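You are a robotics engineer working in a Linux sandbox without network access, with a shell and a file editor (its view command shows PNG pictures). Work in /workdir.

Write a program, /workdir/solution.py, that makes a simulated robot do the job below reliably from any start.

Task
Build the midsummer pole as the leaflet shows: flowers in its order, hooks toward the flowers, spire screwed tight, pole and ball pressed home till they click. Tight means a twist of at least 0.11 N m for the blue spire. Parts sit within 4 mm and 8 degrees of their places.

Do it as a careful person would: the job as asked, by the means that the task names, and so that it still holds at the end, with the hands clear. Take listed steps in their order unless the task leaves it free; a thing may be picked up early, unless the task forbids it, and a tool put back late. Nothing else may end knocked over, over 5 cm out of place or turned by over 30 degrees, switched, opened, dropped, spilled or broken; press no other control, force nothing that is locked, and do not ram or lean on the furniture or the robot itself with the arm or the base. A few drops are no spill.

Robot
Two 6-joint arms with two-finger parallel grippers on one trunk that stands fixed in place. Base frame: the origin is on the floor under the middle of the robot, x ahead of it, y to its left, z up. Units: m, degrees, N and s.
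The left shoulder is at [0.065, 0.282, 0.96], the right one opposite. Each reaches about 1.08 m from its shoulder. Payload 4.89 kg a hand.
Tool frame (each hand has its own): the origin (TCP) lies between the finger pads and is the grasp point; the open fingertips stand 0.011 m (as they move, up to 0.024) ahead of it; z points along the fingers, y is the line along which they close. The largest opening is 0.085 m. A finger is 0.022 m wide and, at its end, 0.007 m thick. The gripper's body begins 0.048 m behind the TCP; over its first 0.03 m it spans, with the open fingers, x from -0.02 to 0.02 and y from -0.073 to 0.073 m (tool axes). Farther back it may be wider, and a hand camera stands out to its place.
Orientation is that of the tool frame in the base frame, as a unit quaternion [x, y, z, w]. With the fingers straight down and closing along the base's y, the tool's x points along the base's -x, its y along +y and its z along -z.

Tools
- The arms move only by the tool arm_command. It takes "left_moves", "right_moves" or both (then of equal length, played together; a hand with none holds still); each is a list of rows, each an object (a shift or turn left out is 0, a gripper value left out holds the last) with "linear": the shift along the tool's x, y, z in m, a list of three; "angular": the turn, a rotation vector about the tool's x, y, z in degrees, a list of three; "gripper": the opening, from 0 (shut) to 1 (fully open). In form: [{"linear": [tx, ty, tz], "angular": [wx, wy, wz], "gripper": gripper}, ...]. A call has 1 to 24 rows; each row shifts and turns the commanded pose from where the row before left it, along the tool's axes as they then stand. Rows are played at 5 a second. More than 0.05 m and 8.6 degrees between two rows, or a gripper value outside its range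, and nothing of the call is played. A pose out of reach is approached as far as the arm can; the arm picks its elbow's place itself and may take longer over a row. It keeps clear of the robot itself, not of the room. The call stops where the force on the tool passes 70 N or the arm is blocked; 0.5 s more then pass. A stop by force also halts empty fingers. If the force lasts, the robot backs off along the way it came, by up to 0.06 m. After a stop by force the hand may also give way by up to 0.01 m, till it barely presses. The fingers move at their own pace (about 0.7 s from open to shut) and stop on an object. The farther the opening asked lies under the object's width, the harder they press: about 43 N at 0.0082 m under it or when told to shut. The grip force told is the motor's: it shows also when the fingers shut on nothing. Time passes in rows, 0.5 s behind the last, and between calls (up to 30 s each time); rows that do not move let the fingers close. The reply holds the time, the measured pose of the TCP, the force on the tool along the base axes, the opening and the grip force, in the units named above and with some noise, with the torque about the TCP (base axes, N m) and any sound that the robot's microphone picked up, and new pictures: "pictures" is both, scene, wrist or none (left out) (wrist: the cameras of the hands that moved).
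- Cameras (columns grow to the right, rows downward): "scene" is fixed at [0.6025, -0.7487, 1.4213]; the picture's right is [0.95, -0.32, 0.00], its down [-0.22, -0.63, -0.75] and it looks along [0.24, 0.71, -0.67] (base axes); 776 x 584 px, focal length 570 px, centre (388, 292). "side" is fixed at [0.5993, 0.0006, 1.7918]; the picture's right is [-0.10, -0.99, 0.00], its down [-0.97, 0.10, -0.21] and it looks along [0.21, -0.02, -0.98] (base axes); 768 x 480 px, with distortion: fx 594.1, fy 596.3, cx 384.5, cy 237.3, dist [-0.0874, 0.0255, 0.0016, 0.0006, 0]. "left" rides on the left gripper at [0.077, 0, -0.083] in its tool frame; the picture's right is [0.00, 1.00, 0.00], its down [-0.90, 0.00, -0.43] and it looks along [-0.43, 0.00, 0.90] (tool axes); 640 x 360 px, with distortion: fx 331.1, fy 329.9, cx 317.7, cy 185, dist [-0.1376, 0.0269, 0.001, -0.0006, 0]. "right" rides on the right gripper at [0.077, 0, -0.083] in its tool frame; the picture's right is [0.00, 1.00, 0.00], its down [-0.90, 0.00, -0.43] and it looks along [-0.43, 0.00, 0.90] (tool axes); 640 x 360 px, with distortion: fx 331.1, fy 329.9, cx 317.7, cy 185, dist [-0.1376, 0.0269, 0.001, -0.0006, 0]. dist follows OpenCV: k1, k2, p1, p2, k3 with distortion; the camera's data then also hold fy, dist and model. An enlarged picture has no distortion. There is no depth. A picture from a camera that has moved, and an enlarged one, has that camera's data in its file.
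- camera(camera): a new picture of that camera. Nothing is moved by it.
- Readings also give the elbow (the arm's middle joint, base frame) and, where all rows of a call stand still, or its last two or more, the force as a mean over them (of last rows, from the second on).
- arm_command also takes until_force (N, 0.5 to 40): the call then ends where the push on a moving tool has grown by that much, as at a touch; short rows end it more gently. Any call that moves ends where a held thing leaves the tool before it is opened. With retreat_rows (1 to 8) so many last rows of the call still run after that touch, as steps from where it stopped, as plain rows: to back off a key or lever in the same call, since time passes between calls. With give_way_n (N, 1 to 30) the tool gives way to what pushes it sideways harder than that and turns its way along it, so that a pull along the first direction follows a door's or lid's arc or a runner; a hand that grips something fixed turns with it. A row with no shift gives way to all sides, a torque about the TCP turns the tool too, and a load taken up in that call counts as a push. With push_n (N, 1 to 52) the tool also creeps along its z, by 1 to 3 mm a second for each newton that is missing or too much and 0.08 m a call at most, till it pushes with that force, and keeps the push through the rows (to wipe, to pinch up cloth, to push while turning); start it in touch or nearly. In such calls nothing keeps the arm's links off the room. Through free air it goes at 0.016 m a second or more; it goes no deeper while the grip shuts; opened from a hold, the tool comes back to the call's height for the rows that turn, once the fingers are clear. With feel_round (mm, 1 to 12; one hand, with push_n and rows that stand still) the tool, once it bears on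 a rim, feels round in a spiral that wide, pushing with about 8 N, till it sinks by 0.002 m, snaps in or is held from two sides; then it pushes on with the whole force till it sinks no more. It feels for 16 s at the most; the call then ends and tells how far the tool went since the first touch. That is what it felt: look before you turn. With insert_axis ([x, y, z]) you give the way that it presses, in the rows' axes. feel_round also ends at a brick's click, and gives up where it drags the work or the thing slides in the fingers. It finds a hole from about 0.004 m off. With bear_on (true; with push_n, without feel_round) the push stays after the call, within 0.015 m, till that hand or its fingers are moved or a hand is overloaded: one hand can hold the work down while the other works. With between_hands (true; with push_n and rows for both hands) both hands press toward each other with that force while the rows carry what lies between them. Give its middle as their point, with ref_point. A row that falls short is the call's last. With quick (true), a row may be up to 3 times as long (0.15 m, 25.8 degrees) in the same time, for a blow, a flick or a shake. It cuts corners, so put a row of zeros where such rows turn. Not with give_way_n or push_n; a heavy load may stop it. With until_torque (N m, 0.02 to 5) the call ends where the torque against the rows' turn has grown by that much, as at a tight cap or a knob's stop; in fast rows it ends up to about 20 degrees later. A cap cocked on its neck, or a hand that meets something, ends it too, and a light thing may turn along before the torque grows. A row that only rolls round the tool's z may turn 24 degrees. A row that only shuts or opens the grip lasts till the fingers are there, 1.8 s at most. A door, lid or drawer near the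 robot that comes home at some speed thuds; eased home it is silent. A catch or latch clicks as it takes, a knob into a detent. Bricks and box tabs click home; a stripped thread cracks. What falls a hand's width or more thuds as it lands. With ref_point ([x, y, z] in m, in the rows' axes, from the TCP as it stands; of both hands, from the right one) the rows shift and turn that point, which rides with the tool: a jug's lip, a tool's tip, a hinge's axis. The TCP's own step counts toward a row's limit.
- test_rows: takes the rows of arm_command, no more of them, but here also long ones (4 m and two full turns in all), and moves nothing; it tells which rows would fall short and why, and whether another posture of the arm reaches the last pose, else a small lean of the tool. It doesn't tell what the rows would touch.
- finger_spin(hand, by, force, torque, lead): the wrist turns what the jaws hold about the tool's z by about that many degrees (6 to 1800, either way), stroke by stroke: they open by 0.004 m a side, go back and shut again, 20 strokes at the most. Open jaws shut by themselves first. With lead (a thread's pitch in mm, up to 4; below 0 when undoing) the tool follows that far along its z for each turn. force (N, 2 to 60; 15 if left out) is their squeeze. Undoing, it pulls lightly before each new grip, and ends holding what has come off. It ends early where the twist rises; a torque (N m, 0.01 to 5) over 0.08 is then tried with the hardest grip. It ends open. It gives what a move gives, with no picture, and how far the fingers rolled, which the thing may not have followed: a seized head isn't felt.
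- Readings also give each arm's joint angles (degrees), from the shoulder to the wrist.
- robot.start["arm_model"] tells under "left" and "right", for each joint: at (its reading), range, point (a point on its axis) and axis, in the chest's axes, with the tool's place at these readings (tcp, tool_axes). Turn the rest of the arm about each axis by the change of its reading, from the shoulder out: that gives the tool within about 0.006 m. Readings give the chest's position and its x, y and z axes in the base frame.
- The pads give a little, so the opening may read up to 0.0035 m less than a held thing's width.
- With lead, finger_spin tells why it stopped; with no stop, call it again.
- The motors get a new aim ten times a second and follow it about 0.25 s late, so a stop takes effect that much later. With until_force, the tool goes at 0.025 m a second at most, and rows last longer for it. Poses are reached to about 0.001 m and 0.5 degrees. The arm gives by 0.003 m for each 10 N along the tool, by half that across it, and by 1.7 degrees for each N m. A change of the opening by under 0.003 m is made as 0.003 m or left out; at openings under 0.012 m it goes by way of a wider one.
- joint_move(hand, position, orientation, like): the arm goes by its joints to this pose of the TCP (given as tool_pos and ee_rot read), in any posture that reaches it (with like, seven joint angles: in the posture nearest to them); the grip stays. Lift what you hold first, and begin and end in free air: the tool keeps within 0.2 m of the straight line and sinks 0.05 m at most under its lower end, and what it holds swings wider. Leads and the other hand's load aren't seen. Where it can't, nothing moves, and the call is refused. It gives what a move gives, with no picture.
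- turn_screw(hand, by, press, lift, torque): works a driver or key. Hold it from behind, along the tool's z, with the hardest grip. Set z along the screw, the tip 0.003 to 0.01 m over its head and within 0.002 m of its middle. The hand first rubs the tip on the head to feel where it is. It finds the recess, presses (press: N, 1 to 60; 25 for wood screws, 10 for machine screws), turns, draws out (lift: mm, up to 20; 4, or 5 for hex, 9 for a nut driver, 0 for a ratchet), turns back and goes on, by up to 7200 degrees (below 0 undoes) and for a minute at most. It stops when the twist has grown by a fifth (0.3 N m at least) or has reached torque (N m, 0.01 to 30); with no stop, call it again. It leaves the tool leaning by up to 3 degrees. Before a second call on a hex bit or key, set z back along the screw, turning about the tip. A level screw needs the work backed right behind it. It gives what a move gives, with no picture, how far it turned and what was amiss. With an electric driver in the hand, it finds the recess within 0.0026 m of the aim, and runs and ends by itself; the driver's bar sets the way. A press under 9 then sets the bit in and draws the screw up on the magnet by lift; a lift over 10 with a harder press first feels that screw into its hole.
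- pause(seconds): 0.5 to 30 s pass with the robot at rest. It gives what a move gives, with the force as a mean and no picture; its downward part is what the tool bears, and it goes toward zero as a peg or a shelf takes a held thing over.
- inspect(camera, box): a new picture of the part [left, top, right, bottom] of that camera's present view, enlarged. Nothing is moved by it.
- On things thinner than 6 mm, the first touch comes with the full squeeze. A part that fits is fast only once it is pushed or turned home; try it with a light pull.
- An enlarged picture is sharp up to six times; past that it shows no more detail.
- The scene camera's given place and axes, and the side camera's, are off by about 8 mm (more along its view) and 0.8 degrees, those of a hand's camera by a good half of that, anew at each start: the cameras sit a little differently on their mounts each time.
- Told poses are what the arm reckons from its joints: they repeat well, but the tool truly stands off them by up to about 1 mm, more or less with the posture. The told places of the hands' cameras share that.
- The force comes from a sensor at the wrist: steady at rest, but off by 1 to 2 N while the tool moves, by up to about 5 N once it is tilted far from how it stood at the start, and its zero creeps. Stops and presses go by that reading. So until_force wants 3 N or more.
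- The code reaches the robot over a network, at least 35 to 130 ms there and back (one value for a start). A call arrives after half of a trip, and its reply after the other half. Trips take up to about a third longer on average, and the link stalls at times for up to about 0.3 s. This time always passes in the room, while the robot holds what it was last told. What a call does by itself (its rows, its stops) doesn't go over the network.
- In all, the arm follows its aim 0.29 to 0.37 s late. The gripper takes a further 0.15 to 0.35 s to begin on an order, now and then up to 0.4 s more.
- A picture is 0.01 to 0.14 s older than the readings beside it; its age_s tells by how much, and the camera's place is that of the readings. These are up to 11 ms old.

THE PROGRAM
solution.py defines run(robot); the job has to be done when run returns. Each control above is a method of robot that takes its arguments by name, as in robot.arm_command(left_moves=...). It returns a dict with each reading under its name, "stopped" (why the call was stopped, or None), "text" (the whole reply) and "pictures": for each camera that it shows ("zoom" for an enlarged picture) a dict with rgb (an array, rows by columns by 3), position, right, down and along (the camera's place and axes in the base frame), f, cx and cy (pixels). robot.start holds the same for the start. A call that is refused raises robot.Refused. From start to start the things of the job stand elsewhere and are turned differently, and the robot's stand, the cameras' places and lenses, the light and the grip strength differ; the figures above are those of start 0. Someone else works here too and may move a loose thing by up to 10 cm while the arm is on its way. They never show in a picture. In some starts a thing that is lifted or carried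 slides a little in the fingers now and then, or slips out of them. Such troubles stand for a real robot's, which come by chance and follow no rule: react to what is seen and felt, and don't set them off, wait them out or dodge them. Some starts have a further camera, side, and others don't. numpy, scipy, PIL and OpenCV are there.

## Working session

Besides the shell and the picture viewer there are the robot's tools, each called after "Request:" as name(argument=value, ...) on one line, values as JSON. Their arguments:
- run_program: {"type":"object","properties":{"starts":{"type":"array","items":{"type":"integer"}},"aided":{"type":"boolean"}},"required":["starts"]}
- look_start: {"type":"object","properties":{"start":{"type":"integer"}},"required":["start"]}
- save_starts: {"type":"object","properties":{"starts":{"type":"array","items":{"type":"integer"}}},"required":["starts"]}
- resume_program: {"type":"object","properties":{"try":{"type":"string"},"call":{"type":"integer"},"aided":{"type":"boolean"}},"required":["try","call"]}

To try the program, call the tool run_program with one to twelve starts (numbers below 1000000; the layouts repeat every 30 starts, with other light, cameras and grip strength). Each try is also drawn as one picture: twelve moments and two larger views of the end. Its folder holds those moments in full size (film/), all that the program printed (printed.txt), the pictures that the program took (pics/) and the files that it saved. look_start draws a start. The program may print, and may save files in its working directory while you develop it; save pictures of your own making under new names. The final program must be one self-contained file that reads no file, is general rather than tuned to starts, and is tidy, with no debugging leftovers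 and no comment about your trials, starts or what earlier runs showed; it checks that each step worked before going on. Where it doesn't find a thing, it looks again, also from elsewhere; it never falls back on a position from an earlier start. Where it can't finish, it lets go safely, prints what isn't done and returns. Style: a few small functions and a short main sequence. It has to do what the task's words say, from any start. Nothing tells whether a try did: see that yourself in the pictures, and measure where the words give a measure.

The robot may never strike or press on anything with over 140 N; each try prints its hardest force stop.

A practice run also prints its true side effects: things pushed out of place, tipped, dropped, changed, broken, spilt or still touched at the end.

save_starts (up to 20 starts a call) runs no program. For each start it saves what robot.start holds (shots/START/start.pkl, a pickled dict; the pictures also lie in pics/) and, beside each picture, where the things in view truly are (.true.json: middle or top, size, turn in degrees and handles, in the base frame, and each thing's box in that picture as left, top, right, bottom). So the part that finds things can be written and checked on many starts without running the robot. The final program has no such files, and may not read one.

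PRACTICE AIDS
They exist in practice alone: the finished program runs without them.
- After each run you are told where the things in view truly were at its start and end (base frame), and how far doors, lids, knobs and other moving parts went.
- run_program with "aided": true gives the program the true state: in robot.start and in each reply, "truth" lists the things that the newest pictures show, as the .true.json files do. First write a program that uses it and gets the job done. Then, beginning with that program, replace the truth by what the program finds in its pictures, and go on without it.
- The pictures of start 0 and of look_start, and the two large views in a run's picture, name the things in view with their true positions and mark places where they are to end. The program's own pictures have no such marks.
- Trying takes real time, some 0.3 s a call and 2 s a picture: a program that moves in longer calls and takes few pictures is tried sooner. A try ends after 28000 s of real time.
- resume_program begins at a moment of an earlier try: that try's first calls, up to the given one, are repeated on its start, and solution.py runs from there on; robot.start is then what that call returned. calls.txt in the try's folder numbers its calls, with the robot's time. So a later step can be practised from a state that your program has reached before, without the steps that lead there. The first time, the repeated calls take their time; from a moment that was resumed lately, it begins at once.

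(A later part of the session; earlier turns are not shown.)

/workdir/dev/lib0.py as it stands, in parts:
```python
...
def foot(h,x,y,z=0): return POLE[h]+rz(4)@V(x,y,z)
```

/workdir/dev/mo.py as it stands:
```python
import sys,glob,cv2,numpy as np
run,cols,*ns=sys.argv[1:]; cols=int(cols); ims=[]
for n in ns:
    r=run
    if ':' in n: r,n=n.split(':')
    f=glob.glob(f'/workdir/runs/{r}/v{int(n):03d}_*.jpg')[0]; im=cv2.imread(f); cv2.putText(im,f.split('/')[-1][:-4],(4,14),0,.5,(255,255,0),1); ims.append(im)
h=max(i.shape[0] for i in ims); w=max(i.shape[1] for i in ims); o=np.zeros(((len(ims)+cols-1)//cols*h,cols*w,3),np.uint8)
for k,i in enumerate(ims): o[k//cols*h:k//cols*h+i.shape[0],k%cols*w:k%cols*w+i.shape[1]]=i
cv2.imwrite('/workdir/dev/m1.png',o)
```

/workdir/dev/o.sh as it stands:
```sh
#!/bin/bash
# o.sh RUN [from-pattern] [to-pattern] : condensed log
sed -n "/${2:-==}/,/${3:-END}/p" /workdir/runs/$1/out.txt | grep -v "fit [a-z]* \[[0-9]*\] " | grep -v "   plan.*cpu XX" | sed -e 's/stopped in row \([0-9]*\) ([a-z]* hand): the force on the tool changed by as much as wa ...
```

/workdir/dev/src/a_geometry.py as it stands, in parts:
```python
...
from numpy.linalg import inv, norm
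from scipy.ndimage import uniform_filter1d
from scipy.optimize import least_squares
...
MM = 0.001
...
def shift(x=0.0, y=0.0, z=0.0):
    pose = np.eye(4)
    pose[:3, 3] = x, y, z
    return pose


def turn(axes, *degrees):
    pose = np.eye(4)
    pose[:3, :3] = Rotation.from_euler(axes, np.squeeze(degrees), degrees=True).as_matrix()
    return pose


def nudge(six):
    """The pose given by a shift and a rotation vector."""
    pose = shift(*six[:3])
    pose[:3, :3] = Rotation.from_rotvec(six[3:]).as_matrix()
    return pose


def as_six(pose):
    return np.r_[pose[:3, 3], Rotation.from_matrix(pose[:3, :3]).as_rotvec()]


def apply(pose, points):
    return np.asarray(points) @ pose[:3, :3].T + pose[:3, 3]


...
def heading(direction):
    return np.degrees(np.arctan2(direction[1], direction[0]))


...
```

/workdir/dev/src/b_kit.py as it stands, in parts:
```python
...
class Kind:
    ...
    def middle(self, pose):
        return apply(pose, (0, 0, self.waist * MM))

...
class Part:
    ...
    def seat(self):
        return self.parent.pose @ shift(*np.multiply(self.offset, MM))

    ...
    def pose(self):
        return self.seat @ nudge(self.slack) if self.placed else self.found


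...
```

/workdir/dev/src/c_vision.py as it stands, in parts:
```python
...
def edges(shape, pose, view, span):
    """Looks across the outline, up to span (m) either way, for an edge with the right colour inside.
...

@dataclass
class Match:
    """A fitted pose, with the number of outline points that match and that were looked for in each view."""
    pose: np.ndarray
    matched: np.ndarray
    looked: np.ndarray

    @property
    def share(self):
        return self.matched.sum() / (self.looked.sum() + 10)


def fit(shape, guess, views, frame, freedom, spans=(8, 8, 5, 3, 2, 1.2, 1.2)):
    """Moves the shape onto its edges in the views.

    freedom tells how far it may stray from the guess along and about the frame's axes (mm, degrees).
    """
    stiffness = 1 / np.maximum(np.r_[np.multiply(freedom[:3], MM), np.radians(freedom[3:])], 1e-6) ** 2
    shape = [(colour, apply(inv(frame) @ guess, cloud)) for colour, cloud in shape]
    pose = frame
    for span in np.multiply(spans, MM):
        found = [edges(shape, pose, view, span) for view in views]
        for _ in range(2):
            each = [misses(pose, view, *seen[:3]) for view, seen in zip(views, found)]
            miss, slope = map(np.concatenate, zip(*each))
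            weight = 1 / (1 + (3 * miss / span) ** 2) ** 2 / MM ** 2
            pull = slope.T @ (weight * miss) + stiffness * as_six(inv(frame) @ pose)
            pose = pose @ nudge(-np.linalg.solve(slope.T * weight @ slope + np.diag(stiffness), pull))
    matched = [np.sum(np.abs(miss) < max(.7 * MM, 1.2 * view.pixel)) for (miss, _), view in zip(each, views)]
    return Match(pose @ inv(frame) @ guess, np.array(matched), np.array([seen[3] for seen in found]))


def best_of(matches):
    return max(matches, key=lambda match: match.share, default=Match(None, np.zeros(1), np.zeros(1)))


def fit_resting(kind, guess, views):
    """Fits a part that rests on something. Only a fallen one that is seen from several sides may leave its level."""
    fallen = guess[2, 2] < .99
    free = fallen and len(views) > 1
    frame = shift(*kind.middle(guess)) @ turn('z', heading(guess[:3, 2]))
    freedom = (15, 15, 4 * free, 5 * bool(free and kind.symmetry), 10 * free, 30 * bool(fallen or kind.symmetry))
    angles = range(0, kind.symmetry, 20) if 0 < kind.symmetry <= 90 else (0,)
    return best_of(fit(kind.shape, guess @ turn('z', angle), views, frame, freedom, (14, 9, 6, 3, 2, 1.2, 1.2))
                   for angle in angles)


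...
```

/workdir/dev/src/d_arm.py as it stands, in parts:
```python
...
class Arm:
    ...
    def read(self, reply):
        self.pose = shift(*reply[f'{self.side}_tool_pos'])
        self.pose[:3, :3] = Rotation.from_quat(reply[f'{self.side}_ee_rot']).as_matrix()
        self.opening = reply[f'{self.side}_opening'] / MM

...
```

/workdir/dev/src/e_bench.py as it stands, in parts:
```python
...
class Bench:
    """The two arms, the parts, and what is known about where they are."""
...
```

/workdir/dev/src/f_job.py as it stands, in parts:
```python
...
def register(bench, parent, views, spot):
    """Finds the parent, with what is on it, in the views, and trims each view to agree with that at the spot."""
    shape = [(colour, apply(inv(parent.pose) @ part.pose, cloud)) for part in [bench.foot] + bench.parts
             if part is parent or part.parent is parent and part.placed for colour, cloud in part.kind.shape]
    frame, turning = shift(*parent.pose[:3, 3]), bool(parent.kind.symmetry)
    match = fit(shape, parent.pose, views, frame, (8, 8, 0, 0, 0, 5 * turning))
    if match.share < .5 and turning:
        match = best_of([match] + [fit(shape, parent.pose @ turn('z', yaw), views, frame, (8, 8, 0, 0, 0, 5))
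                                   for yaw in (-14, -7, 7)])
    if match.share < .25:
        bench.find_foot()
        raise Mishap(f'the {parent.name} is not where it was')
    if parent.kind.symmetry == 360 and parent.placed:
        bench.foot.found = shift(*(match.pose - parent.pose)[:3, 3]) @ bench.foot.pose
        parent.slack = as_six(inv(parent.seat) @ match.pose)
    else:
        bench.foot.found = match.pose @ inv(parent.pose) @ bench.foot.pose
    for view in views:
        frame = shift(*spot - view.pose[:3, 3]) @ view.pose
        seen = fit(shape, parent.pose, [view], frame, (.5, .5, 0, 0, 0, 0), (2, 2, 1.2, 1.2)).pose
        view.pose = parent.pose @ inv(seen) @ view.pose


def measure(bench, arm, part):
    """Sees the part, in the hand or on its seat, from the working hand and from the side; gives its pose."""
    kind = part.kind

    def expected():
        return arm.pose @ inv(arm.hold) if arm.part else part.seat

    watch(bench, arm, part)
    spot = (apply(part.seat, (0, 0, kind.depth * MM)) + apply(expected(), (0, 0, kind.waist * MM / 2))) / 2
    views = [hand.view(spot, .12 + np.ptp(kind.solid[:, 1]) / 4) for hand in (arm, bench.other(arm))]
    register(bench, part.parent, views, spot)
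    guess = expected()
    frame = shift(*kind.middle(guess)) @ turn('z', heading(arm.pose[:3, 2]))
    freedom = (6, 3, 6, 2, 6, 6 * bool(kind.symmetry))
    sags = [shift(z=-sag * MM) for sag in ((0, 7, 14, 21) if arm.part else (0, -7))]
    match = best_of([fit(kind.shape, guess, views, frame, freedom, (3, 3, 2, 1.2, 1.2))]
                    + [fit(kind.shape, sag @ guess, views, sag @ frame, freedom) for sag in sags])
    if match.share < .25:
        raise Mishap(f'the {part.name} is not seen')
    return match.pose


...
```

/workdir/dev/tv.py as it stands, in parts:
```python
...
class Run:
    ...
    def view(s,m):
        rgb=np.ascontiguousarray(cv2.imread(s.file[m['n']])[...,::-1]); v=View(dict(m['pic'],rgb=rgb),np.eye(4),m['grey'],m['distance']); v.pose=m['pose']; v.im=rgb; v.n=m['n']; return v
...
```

```bash
cd /workdir/dev; ./o.sh 026_start15 "== red" "== purple" | grep -v "fit " | cut -c1-150 | sed -n '9,20p'; ./o.sh 026_start15 "== large right" "== small left" | grep -v "fit " | cut -c1-150 | sed -n '9,40p'; grep -h "  search\|  found" ../runs/026_start{6,12,17}/out.txt | cut -c1-220
```

```text
 98 t=193.2 l withdraw<pick n=4 p=[883.1 243.4 854.9] F=[-0.2 -0.6 0. ] Tz=0.07 o=25.5
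 99 t=197.8 l travel<align n=19 p=[806.1 -74.1 850.3] F=[-2. 0.2 0.2] Tz=0.16 o=25.5
 100 t=199.3 r travel<watch n=4 p=[ 659.7 -201.4 895.2] F=[-0.6 1.9 3.4] Tz=-0.24 o=85.1
 measure vs seat [-0.3 -0.4 40.7] [-0.8 0.4 -2.5] | vs guess [0. 0.6 0.5] [-0.8 0.4 -2.9] held 0.64 [84 50]
 103 t=201.6 l lower<mount n=3 p=[806.1 -74.8 830.9] F=[-1.8 0.5 -0.6] Tz=0.14 o=25.5
 104 t=203.7 l lower<mount n=17 p=[806.2 -74.5 826.6] F=[-1.3 0.4 0.1] Tz=0.11 o=25.5 FSTOP8
 105 t=209.3 l lower<mount n=3 p=[803.8 -75.5 808.7] F=[-1.1 0.5 -0.4] Tz=0.09 o=25.5 went: [-0.0025, -0.0009, -0.018] STOP3: it sank and bears again,
 106 t=210.6 l set_fingers<let_go n=1 p=[803.8 -75.5 808.8] F=[-0.9 0.6 -0.7] Tz=0.08 o=36.1
 107 t=211.9 l let_go<mount n=3 p=[787. -50.1 860.2] F=[-1.8 0.3 -1.6] Tz=0.15 o=36.1
 measure vs seat [-0.8 -0.2 0.5] [ 0.2 -0.2 -10.5] | vs guess [-0.8 -0.2 0.5] [ 0.2 -0.2 -10.5] free 0.58 [62 61]
! mishap: the red flower is not in its place
 plan right c6 w26/40 63/30 > 74/30 cpu 0.4
 398 t=815.5 l withdraw<pick n=4 p=[723.3 291.2 827.4] F=[0.3 0.7 0.5] Tz=-0.05 o=50.1
 399 t=819.1 r travel<align n=14 p=[ 579.2 -359.4 1060.4] F=[-0.6 0.8 0. ] Tz=-0.11 o=35.6
 400 t=824.8 l travel<align n=24 p=[ 808.4 -136.5 925.7] F=[-0.5 0.3 0.4] Tz=-0.01 o=50.1
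 401 t=825.6 l travel<align n=1 p=[ 808.3 -136.7 925.7] F=[-0.7 0.4 0.4] Tz=0.0 o=50.1
 402 t=829.1 r travel<watch n=14 p=[ 817. -324.9 1021.8] F=[-0.7 0.5 2.7] Tz=-0.1 o=35.6
 measure vs seat [-36.7 -8.7 16.8] [-0.4 1.5 -0.9] | vs guess [-0.8 0.3 0.4] [-0.4 1.4 -1. ] held 0.78 [284 36]
 405 t=831.0 l travel<align n=3 p=[ 809.5 -128.9 926.6] F=[0.7 0.5 0.4] Tz=-0.02 o=50.1
 measure vs seat [-34.6 -0.2 17.9] [ 0.7 0.2 -0.4] | vs guess [ 0. 0.2 -0. ] [ 0.3 0.2 -0.3] held 0.77 [286 32]
 408 t=833.9 l lower<mount n=3 p=[ 844.3 -127.9 927.6] F=[-1.9 0.4 0.4] Tz=0.08 o=50.1
 409 t=837.4 l lower<mount n=15 p=[ 844.8 -128.3 913.1] F=[0.4 0.1 1.3] Tz=-0.02 o=50.1 FSTOP15
 410 t=838.6 l set_fingers<let_go n=1 p=[ 844.8 -128.3 913.1] F=[0.3 0.8 0.9] Tz=-0.06 o=61.3
 411 t=840.1 l let_go<mount n=4 p=[ 804.9 -129.1 957.8] F=[-0.1 1.8 0.3] Tz=-0.14 o=61.3
 measure vs seat [-0.5 -7.2 1.4] [ 0.6 0.5 -7.9] | vs guess [-0.5 -7.2 1.4] [ 0.6 0.5 -7.9] free 0.63 [220 55]
! mishap: the large right wreath is not in its place
 plan right c12 w50.6/64.6 -24/42 > 1/40 cpu 0.1
 414 t=845.5 l travel<approach n=20 p=[ 579.8 360.1 1059. ] F=[ 0.5 0.3 -0.1] Tz=-0.02 o=61.3
 415 t=850.0 r travel<approach n=19 p=[ 808.4 -115.6 955.9] F=[-0.6 2.5 0.3] Tz=-0.3 o=64.7
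 rest [416] [-2.6 1.1 -0. ] [ 0. -0. 2.2] 0.74 [197]
 plan right c6 w50.6/64.6 -5/39 > 1/40 cpu 0.1
 417 t=851.4 r pick<pick n=3 p=[ 805.1 -115.7 955.4] F=[-0.1 2.6 0.4] Tz=-0.34 o=64.7
 418 t=854.7 r pick<pick n=4 p=[ 842.7 -130.2 910.6] F=[-0.5 2.1 0.6] Tz=-0.29 o=64.7
 419 t=856.8 r set_fingers<pick n=1 p=[ 842.6 -130.2 910.6] F=[-0.6 2.2 0.5] Tz=-0.29 o=52.1
 420 t=858.3 r withdraw<pick n=3 p=[ 842.2 -130.3 927.3] F=[-2. 2.8 0.4] Tz=-0.32 o=52.1
 421 t=860.5 r withdraw<pick n=3 p=[ 808.5 -130.9 927.4] F=[-0.1 2.4 0.8] Tz=-0.33 o=52.1
 422 t=862.2 r travel<align n=5 p=[ 810.4 -127.7 927.3] F=[-0.6 2.1 2. ] Tz=-0.31 o=52.1
 423 t=865.7 l travel<watch n=14 p=[ 820.3 61.9 1019.9] F=[-1.6 1.8 0.7] Tz=0.19 o=61.3
 measure vs seat [-31.9 8.2 17.2] [-0.4 0.9 -1.3] | vs guess [ 1.7 1. -0.9] [-0.1 1.1 0.1] held 0.84 [279 60]
 426 t=867.6 r travel<align n=3 p=[ 807.7 -137.6 928.5] F=[-0.1 2.9 1.9] Tz=-0.4 o=52.1
 measure vs seat [-34.4 -0.6 18.4] [ 0.5 0.3 -0.3] | vs guess [-0.2 0.2 -0.1] [ 0.1 -0. -0.2] held 0.80 [267 60]
 429 t=870.4 r lower<mount n=3 p=[ 842. -136.8 928.2] F=[-0.6 2.5 1.5] Tz=-0.36 o=52.1
 430 t=874.1 r lower<mount n=15 p=[ 842.7 -137.1 910.1] F=[-0.3 1.8 5.5] Tz=-0.35 o=52.1
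 431 t=875.3 r set_fingers<let_go n=1 p=[ 842.7 -137.2 908.1] F=[-0.7 2.9 1.9] Tz=-0.4 o=60.8
  search [242, 244, 246, 249, 251, 253] cpu 17 [ 814.4 -358.8  747. ] up1.00 0.85| [ 814.4 -358.8  747. ] up1.00 0.85| [ 814.8 -358.9  745.4] up-1.00 0.80| [784.3 -71.9 770.1] up-0.02 0.59| [783.7 -71.9 771.7] up-0.01 0.
  search [255, 257, 259] cpu 2 [ 814.3 -358.6  747. ] up1.00 0.84| [ 814.3 -358.6  747. ] up1.00 0.84| [ 814.3 -358.6  747. ] up1.00 0.84| [ 814.3 -358.6  747. ] up1.00 0.84| [ 814.4 -358.6  746.8] up-1.00 0.73|
  found short bar [ 814.3 -358.6  747. ] axis [-0.0, 0.0, 1.0]
  search [243, 245, 247, 250, 252, 254] cpu 16 [ 980.6 -262.2  747. ] up1.00 0.69| [ 980.6 -262.2  747. ] up1.00 0.69| [ 981.5 -262.4  745.6] up-1.00 0.67| [831.  -40.8 771.8] up-0.06 0.57| [831.8 -57.5 773.1] up-0.04 0.
  search [256, 258, 261] cpu 3 [ 980.5 -261.8  747. ] up1.00 0.65| [ 980.5 -261.8  747. ] up1.00 0.65| [ 980.5 -261.8  747. ] up1.00 0.65| [ 980.5 -261.8  747. ] up1.00 0.65| [ 980.9 -261.9  746.3] up-1.00 0.59|
  found short bar [ 980.5 -261.8  747. ] axis [0.0, -0.0, 1.0]
  search [245, 247, 249, 251, 253, 255] cpu 4 [ 842.3 -499.6  763. ] up1.00 0.92| [ 842.3 -499.6  763. ] up1.00 0.92| [ 849.6 -511.2  747.4] up0.20 0.58| [ 849.6 -511.2  747.4] up-0.20 0.58| [ 849.7 -511.1  747.5] up0.19
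  search [257, 259, 261] cpu 1 [ 842.7 -499.4  763. ] up1.00 0.85| [ 842.7 -499.4  763. ] up1.00 0.85| [ 842.7 -499.4  763. ] up1.00 0.85| [ 842.7 -499.4  763. ] up1.00 0.85| [ 851.9 -507.5  752.1] up-0.03 0.28|
  found sleeve [ 842.7 -499.4  763. ] axis [-0.0, -0.0, 1.0]
```

```bash
cd /workdir/dev; grep "fit green \[40[3-7], \|fit green \[41[23], \|fit green \[42[45], " ../runs/026_start15/out.txt | awk '!s[$3 $4]++' | cut -c1-120;  grep "fit [a-z]* \[10[12]" ../runs/026_start15/out.txt | head -5; python mo.py 026_start15 2 403 404 101 102
```

```text
    fit green [403, 404] [ 2.5  7.9 -0. ] [-0.  -0.  -0.1] 0.36 [  5 131]
    fit green [406, 407] [-0.1  0.1 -0. ] [-0.  -0.   0.1] 0.37 [ 26 132]
    fit green [412, 413] [ 0.3 -0.1 -0. ] [-0.  -0.   0.1] 0.34 [  4 121]
    fit green [424, 425] [-2.6 -6.8 -0. ] [ 0.  -0.   1.4] 0.62 [101 110]
    fit green [101, 102] [1.4 0.  0. ] [-0.  -0.  -0.2] 0.34 [ 40 167]
    fit green [101, 102] [ 0.8 -1.3 -0. ] [-0.   0.   1.9] 0.06 [14 24]
    fit green [101, 102] [ 1.1 -0.6  0. ] [-0.   0.   6.1] 0.33 [ 55 147]
    fit green [101, 102] [1.4 0.4 0. ] [ 0.  -0.  -7.1] 0.35 [ 41 173]
    fit green [101] [ 0.2 -0.   0.2] [-0. -0. -0.] 0.22 [43]
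```

View /workdir/dev/m1.png

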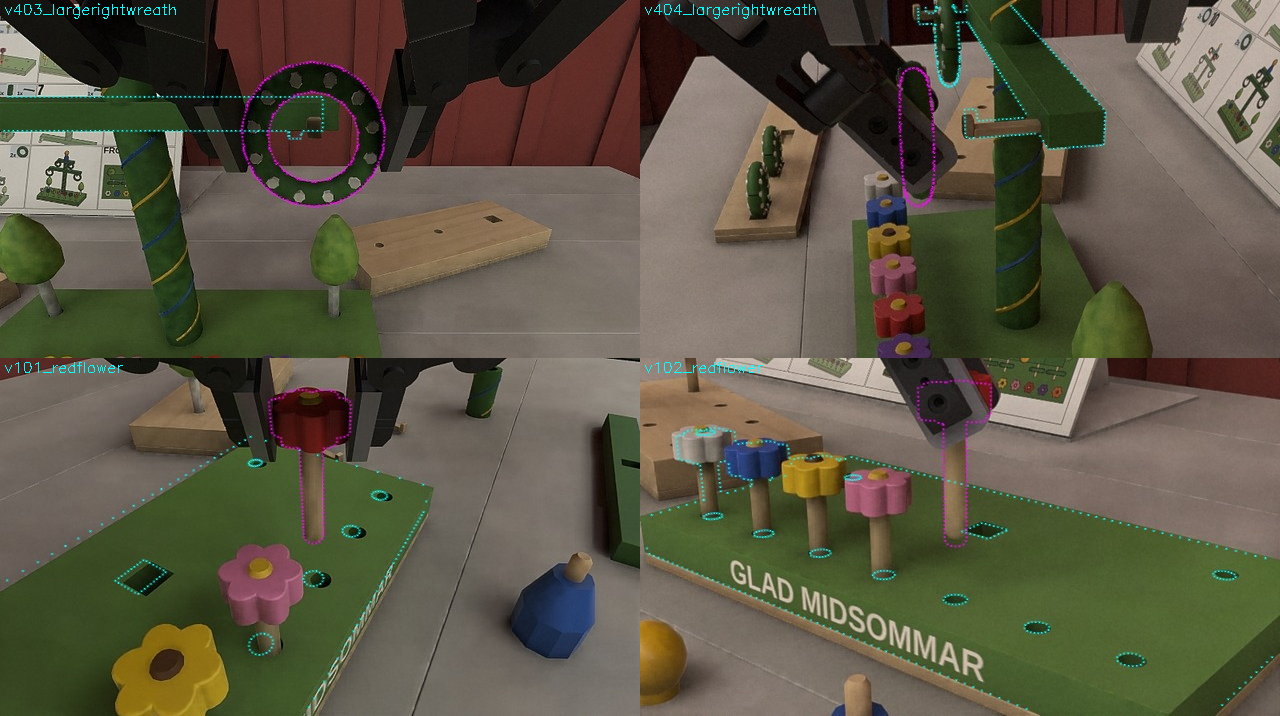

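```bash
cd /workdir/dev; cp -r src src_v4; python - <<'EOF'
s=open('src/c_vision.py').read()
s=s.replace('''def fit_resting(kind, guess, views):''','''def refit(shape, guess, views, frame, freedom, jumps):
    """The best of a close fit at the guess and of wider ones that start from these jumps of the frame."""
    return best_of([fit(shape, guess, views, frame, freedom, (3, 3, 2, 1.2, 1.2))]
                   + [fit(shape, frame @ jump @ inv(frame) @ guess, views, frame @ jump, freedom) for jump in jumps])


def fit_resting(kind, guess, views):''')
open('src/c_vision.py','w').write(s)
s=open('src/f_job.py').read()
s=s.replace('''    frame, turning = shift(*parent.pose[:3, 3]), bool(parent.kind.symmetry)
    match = fit(shape, parent.pose, views, frame, (8, 8, 0, 0, 0, 5 * turning))
    if match.share < .5 and turning:
        match = best_of([match] + [fit(shape, parent.pose @ turn('z', yaw), views, frame, (8, 8, 0, 0, 0, 5))
                                   for yaw in (-14, -7, 7)])
''','''    frame, turning = shift(*parent.pose[:3, 3]), bool(parent.kind.symmetry)
    match = refit(shape, parent.pose, views, frame, (8, 8, 0, 0, 0, 5 * turning), [np.eye(4)])
    if match.share < .5 and turning:
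        match = refit(shape, parent.pose, views, frame, (8, 8, 0, 0, 0, 5), [turn('z', yaw) for yaw in (-14, -7, 0, 7)])
''')
s=s.replace('''    sags = [shift(z=-sag * MM) for sag in ((0, 7, 14, 21) if arm.part else (0, -7))]
    match = best_of([fit(kind.shape, guess, views, frame, freedom, (3, 3, 2, 1.2, 1.2))]
                    + [fit(kind.shape, sag @ guess, views, sag @ frame, freedom) for sag in sags])
''','''    sags = [shift(z=-sag * MM) for sag in ((0, 7, 14, 21) if arm.part else (0, -7))]
    match = refit(kind.shape, guess, views, frame, freedom, sags)
''')
open('src/f_job.py','w').write(s)
EOF
cat > t15.py <<'EOF'
# offline: the parent's registration, coarse against fine
exec(open('/workdir/dev/tv.py').read())
class FR:
    def __init__(s,S): s.start=S
def bench_at(d,n):
    B=Bench(FR(pickle.load(open(d+'/start.pkl','rb')))); f=[f for f in sorted(glob.glob(d+'/state*.pkl')) if int(f[-7:-4])<n][-1]; S=pickle.load(open(f,'rb'))
    for r,x in zip(B.racks,S['racks']): r.found=x
    for p in [B.foot]+B.parts: p.found,p.placed,p.slack=S['parts'][p.name]
    return B
if __name__=='__main__':
  for name in sys.argv[1:]:
    R=Run(name); o=[]; sh=[]
    for q in R.rec:
        if q['what']!='measure' or len(q['views'])<2: continue
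        B=bench_at(R.dir,q['views'][0]['n']); part=[p for p in B.parts if p.name==q['part']][0]; par=part.parent
        B.foot.found=q['parent']@inv(par.pose)@B.foot.pose; V=[R.view(m) for m in q['views'][:2]]
        shape=[(c,apply(inv(par.pose)@p.pose,cl)) for p in [B.foot]+B.parts if p is par or p.parent is par and p.placed for c,cl in p.kind.shape]
        fr=shift(*par.pose[:3,3]); free=(8,8,0,0,0,5*bool(par.kind.symmetry))
        a=fit(shape,par.pose,V,fr,free); b=fit(shape,par.pose,V,fr,free,(3,3,2,1.2,1.2)); sh.append(max(a.share,b.share))
        spot=part.seat[:3,3]; d=norm(apply(a.pose@inv(par.pose),spot)-apply(b.pose@inv(par.pose),spot))*1000
        if d>.6 or max(a.share,b.share)<.47: o.append(f"{q['part']}@{V[0].n} d{d:.1f} coarse {a.share:.2f} fine {b.share:.2f}")
    print(name,'min %.2f med %.2f'%(min(sh),np.median(sh)),'; '.join(o),flush=True)
EOF
export OMP_NUM_THREADS=1; (timeout 550 python t15.py 026_start{3,6,7,8,10,12} > /tmp/a.txt &);  timeout 550 python t15.py 026_start{13,14,15,16,17,19}; sleep 8; cat /tmp/a.txt
```

```text
026_start13 min 0.52 med 0.66 sleeve@262 d0.9 coarse 0.67 fine 0.67
026_start14 min 0.46 med 0.65 short bar@247 d0.0 coarse 0.46 fine 0.46
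026_start15 min 0.32 med 0.58 red flower@101 d0.0 coarse 0.34 fine 0.34; red flower@108 d0.8 coarse 0.35 fine 0.34; purple flower@138 d0.0 coarse 0.43 fine 0.43; purple flower@144 d0.0 coarse 0.45 fine 0.44; orange flower@155 d0.1 coarse 0.42 fine 0.40; orange flower@162 d2.0 coarse 0.35 fine 0.38; large right wreath@403 d8.1 coarse 0.36 fine 0.26; large right wreath@406 d0.0 coarse 0.37 fine 0.38; large right wreath@412 d0.0 coarse 0.34 fine 0.34; large right wreath@424 d3.0 coarse 0.62 fine 0.59; small left wreath@444 d2.1 coarse 0.48 fine 0.35; small left wreath@447 d0.0 coarse 0.38 fine 0.38; small left wreath@453 d2.2 coarse 0.32 fine 0.30; small right wreath@464 d0.2 coarse 0.37 fine 0.37; small right wreath@470 d2.5 coarse 0.38 fine 0.35
026_start16 min 0.44 med 0.62 red flower@102 d0.1 coarse 0.44 fine 0.44; purple flower@118 d0.0 coarse 0.45 fine 0.45
026_start17 min 0.47 med 0.66 short bar@295 d1.1 coarse 0.41 fine 0.49
026_start19 min 0.42 med 0.65 left birch@152 d0.0 coarse 0.45 fine 0.46; left birch@158 d0.4 coarse 0.42 fine 0.41; long bar@204 d1.1 coarse 0.64 fine 0.64
026_start3 min 0.43 med 0.62 short bar@250 d5.5 coarse 0.43 fine 0.11; small left wreath@423 d0.6 coarse 0.57 fine 0.58
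026_start6 min 0.48 med 0.67 short bar@274 d0.7 coarse 0.45 fine 0.48
026_start7 min 0.44 med 0.65 short bar@258 d0.0 coarse 0.45 fine 0.45; large right wreath@402 d0.0 coarse 0.44 fine 0.44
026_start8 min 0.44 med 0.61 blue flower@53 d2.1 coarse 0.59 fine 0.59; left birch@152 d1.3 coarse 0.44 fine 0.44; left birch@161 d0.1 coarse 0.47 fine 0.46; long bar@237 d2.3 coarse 0.56 fine 0.47; sleeve@249 d1.1 coarse 0.48 fine 0.56; sleeve@256 d1.0 coarse 0.54 fine 0.50; short bar@266 d0.7 coarse 0.47 fine 0.47; short bar@273 d0.4 coarse 0.44 fine 0.46
026_start10 min 0.43 med 0.63 spire@260 d0.7 coarse 0.62 fine 0.58; spire@337 d4.6 coarse 0.43 fine 0.15; small left wreath@423 d2.8 coarse 0.56 fine 0.30
026_start12 min 0.43 med 0.66 short bar@288 d0.0 coarse 0.42 fine 0.43
```

```bash
cd /workdir/dev; grep "calibrate" ../runs/026_start*/out.txt | sed 's/.*026_//;s/.out.txt//' | cut -c1-170; grep -n "v.*jpg" /dev/null; python mo.py 026_start15 3 $(ls ../runs/026_start15/ | grep survey | cut -c2-4 | tail -6)
```

```text
start10:  calibrate [ 2.2 -3.6 -8.1  4.7  5.7  0.5] [-3.  -2.9  0.6 -8.8  5.2  6.5] [903.6 -71.8 740. ] -1.251008285584797
start12:  calibrate [-2.2 -2.8 -9.4 -7.3  0.6 -0.7] [ 0.8 -1.5 -1.7 -1.3 -0.4  0.2] [912.8 -46.9 740. ] 4.886869371500659
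start13:  calibrate [  1.1   0.3   1.  -11.3  -0.    3.1] [ 0.7 -4.4 -1.  -4.6  3.2  6.6] [885.2 -67.9 740. ] 1.23279760880595
start14:  calibrate [-7.5  0.   4.4  0.9 -5.1  0.5] [-7.6 -4.1 10.3 -2.   1.2  0.4] [901.8 -31.  740. ] 3.8445232222125667
start15:  calibrate [-1.8  1.8 -1.1 -6.9 -6.   1.9] [ 2.2 -0.4 -0.7 -5.  -9.2  3.7] [872.9 -44.2 740. ] -0.24814019883989813
start16:  calibrate [ 9.   0.8  1.9  1.2  4.7 -7.9] [ 3.1 -3.8 -1.9  1.7  1.4  7.4] [881.5 -51.8 740. ] 1.6449668079031967
start17:  calibrate [-2.6 -3.9 10.8 -3.4 -3.2  1.6] [ 0.9 -0.7  0.8 -2.3 -5.   5.6] [905.7 -58.9 740. ] 3.359602527370699
start19:  calibrate [-2.4  3.1  3.6 -6.5  6.3  7. ] [-2.9  1.7  4.7  3.8 -3.   4.5] [907.9 -54.  740. ] -10.913430623283798
start3:  calibrate [ 0.4 -3.   4.7 -6.7  0.6 -1.1] [ -0.3  -2.4  -1.1  -4.2 -10.7  -1.9] [866.6 -49.7 740. ] 5.042601495031423
start6:  calibrate [ 9.9 -0.1  1.5  4.7  0.3 -1.2] [ 1.3  2.3 -5.5  0.5  0.9  3.2] [865.4 -70.8 740. ] 1.2391140236477525
start7:  calibrate [ 6.8 -0.4 -1.  -2.3  3.2 -1.7] [ 0.9  2.4 -6.9 -7.8  2.4 -1.6] [885.3 -41.8 740. ] 15.455932646652622
start8:  calibrate [-3.5  5.1 -2.6  8.8  1.1 -0.3] [ 1.4 -2.9  3.9 -5.5 -4.6 10.3] [904.9 -46.1 740. ] -6.8990676496098855
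```

View /workdir/dev/m1.png

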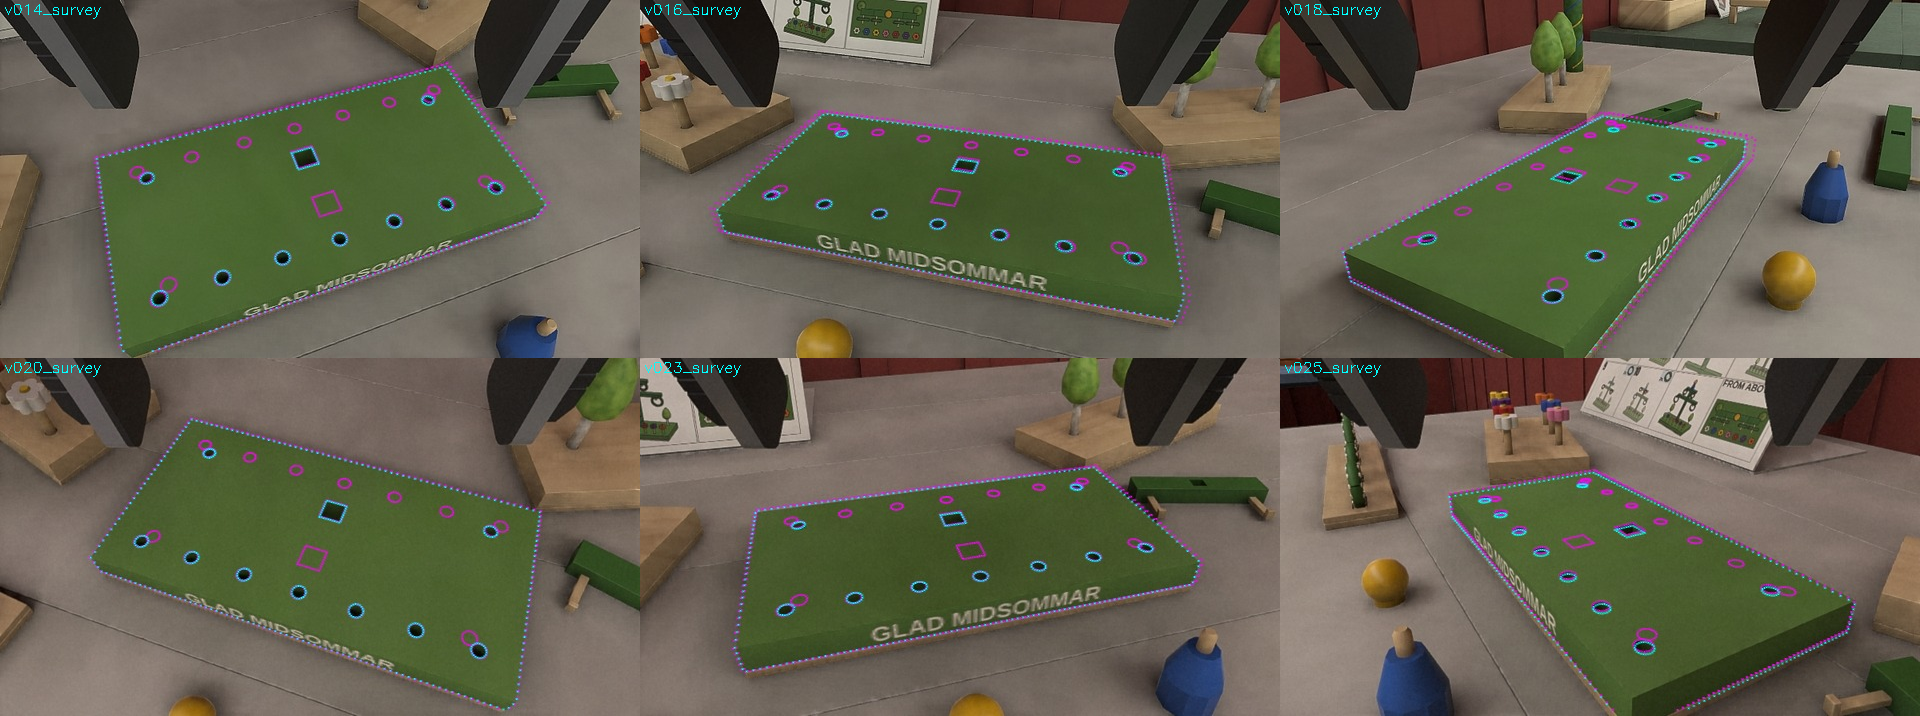

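```bash
cd /workdir/dev; python - <<'EOF'
s=open('src/c_vision.py').read()
a=s.index('@dataclass\nclass Match'); b=s.index('def fit_resting(')
s=s[:a]+'''@dataclass
class Match:
    """A fitted pose. For each view: the outline points that match, those looked for, and its drift."""
    pose: np.ndarray = None
    matched: np.ndarray = 0
    looked: np.ndarray = 0
    drifts: list = ()

    @property
    def share(self):
        return np.sum(self.matched) / (np.sum(self.looked) + 10)


def fit(shape, guess, views, frame, freedom, spans=(8, 8, 5, 3, 2, 1.2, 1.2), drift=0):
    """Moves the shape onto its edges in the views.

    freedom tells how far it may stray from the guess along and about the frame's axes (mm, degrees),
    drift how far each view may see it sideways of where the others do (mm).
    """
    spread = np.r_[np.multiply(freedom[:3], MM), np.radians(freedom[3:]), [drift * MM] * 2 * len(views)]
    stiffness = 1 / np.maximum(spread, 1e-6) ** 2
    shape = [(colour, apply(inv(frame) @ guess, cloud)) for colour, cloud in shape]
    pose, sideways, drifts = frame, np.zeros((len(views), 2)), [np.eye(4)] * len(views)
    for span in np.multiply(spans, MM):
        points, normals, pixels, looked = zip(*(edges(shape, own @ pose, view, span) for view, own in zip(views, drifts)))
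        for _ in range(2):
            each, slopes = zip(*map(misses, drifts @ pose, views, points, normals, pixels))
            miss, slope = np.concatenate(each), np.c_[np.vstack(slopes), block_diag(*normals)]
            weight = 1 / (1 + (3 * miss / span) ** 2) ** 2 / MM ** 2
            pull = slope.T @ (weight * miss) + stiffness * np.r_[as_six(inv(frame) @ pose), sideways.ravel()]
            step = -np.linalg.solve(slope.T * weight @ slope + np.diag(stiffness), pull)
            pose, sideways = pose @ nudge(step[:6]), sideways + step[6:].reshape(-1, 2)
            drifts = [shift(*view.pose[:3, :2] @ way) for view, way in zip(views, sideways)]
    matched = [np.sum(np.abs(miss) < max(.7 * MM, 1.2 * view.pixel)) for miss, view in zip(each, views)]
    return Match(pose @ inv(frame) @ guess, matched, looked, drifts)


def best_of(matches):
    return max(matches, key=lambda match: match.share, default=Match())


def refit(shape, guess, views, frame, freedom, jumps, drift=0):
    """The best of a close fit at the guess and of wider ones that start from these jumps of the frame."""
    return best_of([fit(shape, guess, views, frame, freedom, (3, 3, 2, 1.2, 1.2), drift)]
                   + [fit(shape, frame @ jump @ inv(frame) @ guess, views, frame @ jump, freedom, drift=drift)
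                      for jump in jumps])


'''+s[b:]
open('src/c_vision.py','w').write(s)
s=open('src/a_geometry.py').read()
s=s.replace("from scipy.ndimage","from scipy.linalg import block_diag\nfrom scipy.ndimage")
open('src/a_geometry.py','w').write(s)
EOF
cat > t16.py <<'EOF'
# offline: registration with drifts, then the part's fit
exec(open('/workdir/dev/t15.py').read().split("if __name__")[0])
D=[float(x) for x in sys.argv[1].split(',')]
for name in sys.argv[2:]:
    R=Run(name); res={d:[] for d in D}; odd=[]
    for q in R.rec:
        if q['what']!='measure' or len(q['views'])<2 or 'pose' not in q: continue
        B=bench_at(R.dir,q['views'][0]['n']); part=[p for p in B.parts if p.name==q['part']][0]; par=part.parent; kind=part.kind
        B.foot.found=q['parent']@inv(par.pose)@B.foot.pose; V=[R.view(m) for m in q['views'][:2]]; P0=[v.pose for v in V]
        shape=[(c,apply(inv(par.pose)@p.pose,cl)) for p in [B.foot]+B.parts if p is par or p.parent is par and p.placed for c,cl in p.kind.shape]
        fr=shift(*par.pose[:3,3]); free=(8,8,0,0,0,5*bool(par.kind.symmetry)); isfree=np.allclose(q['guess'],q['seat']); row=[]
        for d in D:
            for v,p in zip(V,P0): v.pose=p
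            m=refit(shape,par.pose,V,fr,free,[np.eye(4)],d)
            for v,x in zip(V,m.drifts): v.pose=inv(x)@v.pose
            seat=m.pose@inv(par.pose)@part.seat; g=seat if isfree else q['guess']
            f=shift(*kind.middle(g))@turn('z',heading(q['tool'][:3,2])); r=refit(kind.shape,g,V,f,(6,3,6,2,6,6*bool(kind.symmetry)),[np.eye(4)])
            h=min(kind.waist,kind.depth)*MM; e=(apply(r.pose,(0,0,h))-apply(g,(0,0,h)))*1000; mv=(seat-part.seat)[:2,3]*1000
            res[d].append((m.share,r.share,isfree,norm(e[:2]),norm(mv),max(norm(x[:3,3]) for x in m.drifts)*1000,abs(e[2]))); row.append(f'{m.share:.2f} mv{mv.round(1)} e{e.round(1)}')
        if min(res[d][-1][0] for d in D)<.4 or max(res[d][-1][4] for d in D)>3 or max(res[d][-1][3] for d in D)>3: odd.append(f"   {q['part']}@{V[0].n}{'f' if isfree else 'h'} "+' | '.join(row))
    for d in D:
        a=np.array(res[d]); F=a[:,2]>0
        print(name,d,'parent share min/med %.2f %.2f part %.2f %.2f | free xy rms %.2f max %.1f z %.2f| held rms %.2f | move rms %.2f | drift med %.1f max %.1f'%(a[:,0].min(),np.median(a[:,0]),a[:,1].min(),np.median(a[:,1]),np.sqrt(np.mean(a[F,3]**2)),a[F,3].max(),np.sqrt(np.mean(a[F,6]**2)),np.sqrt(np.mean(a[~F,3]**2)),np.sqrt(np.mean(a[:,4]**2)),np.median(a[:,5]),a[:,5].max()),flush=True)
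    print('\n'.join(odd))
EOF
export OMP_NUM_THREADS=1; (timeout 550 python t16.py 0,.3,.7 026_start{8,19} > /tmp/a.txt &);  timeout 550 python t16.py 0,.3,.7 026_start{15,14}; sleep 8; cat /tmp/a.txt
```

```text
026_start15 0.0 parent share min/med 0.32 0.58 part 0.47 0.67 | free xy rms 2.12 max 7.4 z 0.41| held rms 1.63 | move rms 2.15 | drift med 0.0 max 0.0
026_start15 0.3 parent share min/med 0.47 0.63 part 0.46 0.68 | free xy rms 1.79 max 6.7 z 0.44| held rms 1.63 | move rms 2.09 | drift med 0.4 max 1.1
026_start15 0.7 parent share min/med 0.53 0.65 part 0.48 0.71 | free xy rms 0.96 max 2.3 z 0.47| held rms 1.62 | move rms 2.37 | drift med 0.8 max 2.1
   red flower@101h 0.34 mv[1.2 0.2] e[0.2 1.2 0.9] | 0.67 mv[-0.7 -0.6] e[0.3 1.6 2.1] | 0.74 mv[-1.3 -1.4] e[-0.1  1.1  1.9]
   red flower@108f 0.35 mv[-1.  -0.5] e[-1.3 -0.7  0.5] | 0.62 mv[-1.9 -1.2] e[-0.   0.4  0.4] | 0.72 mv[-2.5 -1.9] e[0.2 0.4 0.3]
   red flower@120h 0.61 mv[-2.1 -1.4] e[-1.2 -1.5 -0.6] | 0.70 mv[-2.6 -1. ] e[-1.1 -1.5 -1.1] | 0.72 mv[-2.7 -1.2] e[-1.2 -1.8 -0.9]
   orange flower@162f 0.38 mv[-0.   0.1] e[-1.9 -0.9  0.3] | 0.55 mv[-1.7 -0.2] e[ 0.2 -0.3  0.2] | 0.59 mv[-2.2 -1.2] e[0.6 0.3 0.4]
   left birch@173h 0.60 mv[-3. -1.] e[ 1.1  0.  -0.7] | 0.62 mv[-3.  -1.3] e[ 0.9 -0.1 -0.5] | 0.61 mv[-3.  -1.6] e[ 0.8 -0.3 -0.4]
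   large right wreath@403h 0.36 mv[2.3 8. ] e[-0.6  0.5 -0.6] | 0.54 mv[1.8 6.3] e[-0.5  0.5  0.1] | 0.55 mv[0.6 0.8] e[-0.4  1.   0.3]
   large right wreath@406h 0.38 mv[0. 0.] e[-0.1  0.1 -0.7] | 0.53 mv[-0.2 -0.4] e[-0.   0.1 -0.2] | 0.60 mv[-0.9 -5.5] e[ 0.1  0.7 -0.1]
   large right wreath@412f 0.34 mv[ 0.4 -0.1] e[-0.6 -7.4 -0.1] | 0.54 mv[-0.2 -0.8] e[-0.  -6.7  0.9] | 0.57 mv[-1.3 -6.9] e[ 1.  -0.2  1.1]
   large right wreath@424h 0.62 mv[-0.4 -7.4] e[ 2.1  0.9 -1. ] | 0.63 mv[-0.3 -7.5] e[ 2.1  0.9 -0.9] | 0.63 mv[-0.1 -7.7] e[ 2.3  0.9 -0.8]
   small left wreath@444h 0.48 mv[3.  4.1] e[-2.8  0.5  1.5] | 0.52 mv[2.6 3.6] e[-2.7  0.5  1.9] | 0.62 mv[1.9 0.8] e[-2.8  1.1  2. ]
   small left wreath@447h 0.38 mv[ 0.  -0.1] e[-0.8  0.  -0.4] | 0.54 mv[-0.6 -0.7] e[-0.8  0.1  0.1] | 0.62 mv[-1.  -3.6] e[-0.8  0.8  0.3]
   small left wreath@453f 0.32 mv[-0.5 -1.6] e[ 0.  -2.  -0.1] | 0.47 mv[-0.8 -3. ] e[ 0.1 -0.4  0.5] | 0.62 mv[-0.5 -2.7] e[-0.1 -0.2  0.6]
   small right wreath@464h 0.37 mv[ 0.9 -0.2] e[-0.9  0.7 -0.8] | 0.49 mv[2.2 0.2] e[-0.8  0.8 -0.3] | 0.64 mv[1.5 1. ] e[-0.9  1.4  0.1]
   small right wreath@470f 0.38 mv[-2.3 -0.4] e[ 2.7  0.1 -0.5] | 0.53 mv[-2.2 -0.2] e[ 2.5 -0.1  0.2] | 0.61 mv[-1.8  0.5] e[ 2.3 -0.3  0.4]
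026_start14 0.0 parent share min/med 0.46 0.66 part 0.46 0.67 | free xy rms 0.84 max 1.3 z 0.51| held rms 1.46 | move rms 0.75 | drift med 0.0 max 0.0
026_start14 0.3 parent share min/med 0.47 0.70 part 0.46 0.69 | free xy rms 0.80 max 1.3 z 0.45| held rms 1.39 | move rms 0.79 | drift med 0.3 max 0.6
026_start14 0.7 parent share min/med 0.47 0.71 part 0.44 0.69 | free xy rms 0.82 max 1.5 z 0.40| held rms 1.38 | move rms 0.89 | drift med 0.4 max 0.8
   left birch@151h 0.61 mv[-0.6 -1.4] e[3.6 1.5 1.3] | 0.72 mv[-0.8 -0.8] e[3.4 1.3 1.8] | 0.73 mv[-0.9 -0.4] e[3.3 1.6 1.9]
   right birch@167h 0.67 mv[0.3 0.6] e[ 3.3 -0.6 -0.4] | 0.80 mv[0.  0.8] e[ 3.2 -0.9 -0.1] | 0.81 mv[-0.1  1. ] e[ 2.9 -0.2  0. ]
026_start8 0.0 parent share min/med 0.44 0.61 part 0.44 0.65 | free xy rms 1.03 max 2.7 z 0.65| held rms 1.40 | move rms 1.18 | drift med 0.0 max 0.0
026_start8 0.3 parent share min/med 0.49 0.65 part 0.45 0.69 | free xy rms 1.09 max 2.4 z 0.52| held rms 1.27 | move rms 1.21 | drift med 0.3 max 0.6
026_start8 0.7 parent share min/med 0.51 0.66 part 0.43 0.69 | free xy rms 1.00 max 2.1 z 0.42| held rms 1.18 | move rms 1.25 | drift med 0.5 max 1.2
   left birch@152h 0.44 mv[-1.8  1.1] e[ 2.7  1.4 -1. ] | 0.56 mv[-2.3  0.4] e[ 2.4  1.2 -0.5] | 0.61 mv[-2.4 -0.3] e[ 1.9  0.4 -0.2]
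026_start19 0.0 parent share min/med 0.42 0.65 part 0.49 0.70 | free xy rms 0.48 max 1.1 z 0.59| held rms 1.38 | move rms 0.64 | drift med 0.0 max 0.0
026_start19 0.3 parent share min/med 0.52 0.70 part 0.51 0.70 | free xy rms 0.48 max 0.8 z 0.49| held rms 1.34 | move rms 0.61 | drift med 0.3 max 0.8
026_start19 0.7 parent share min/med 0.52 0.72 part 0.52 0.71 | free xy rms 0.56 max 1.1 z 0.49| held rms 1.35 | move rms 0.72 | drift med 0.4 max 1.1
```

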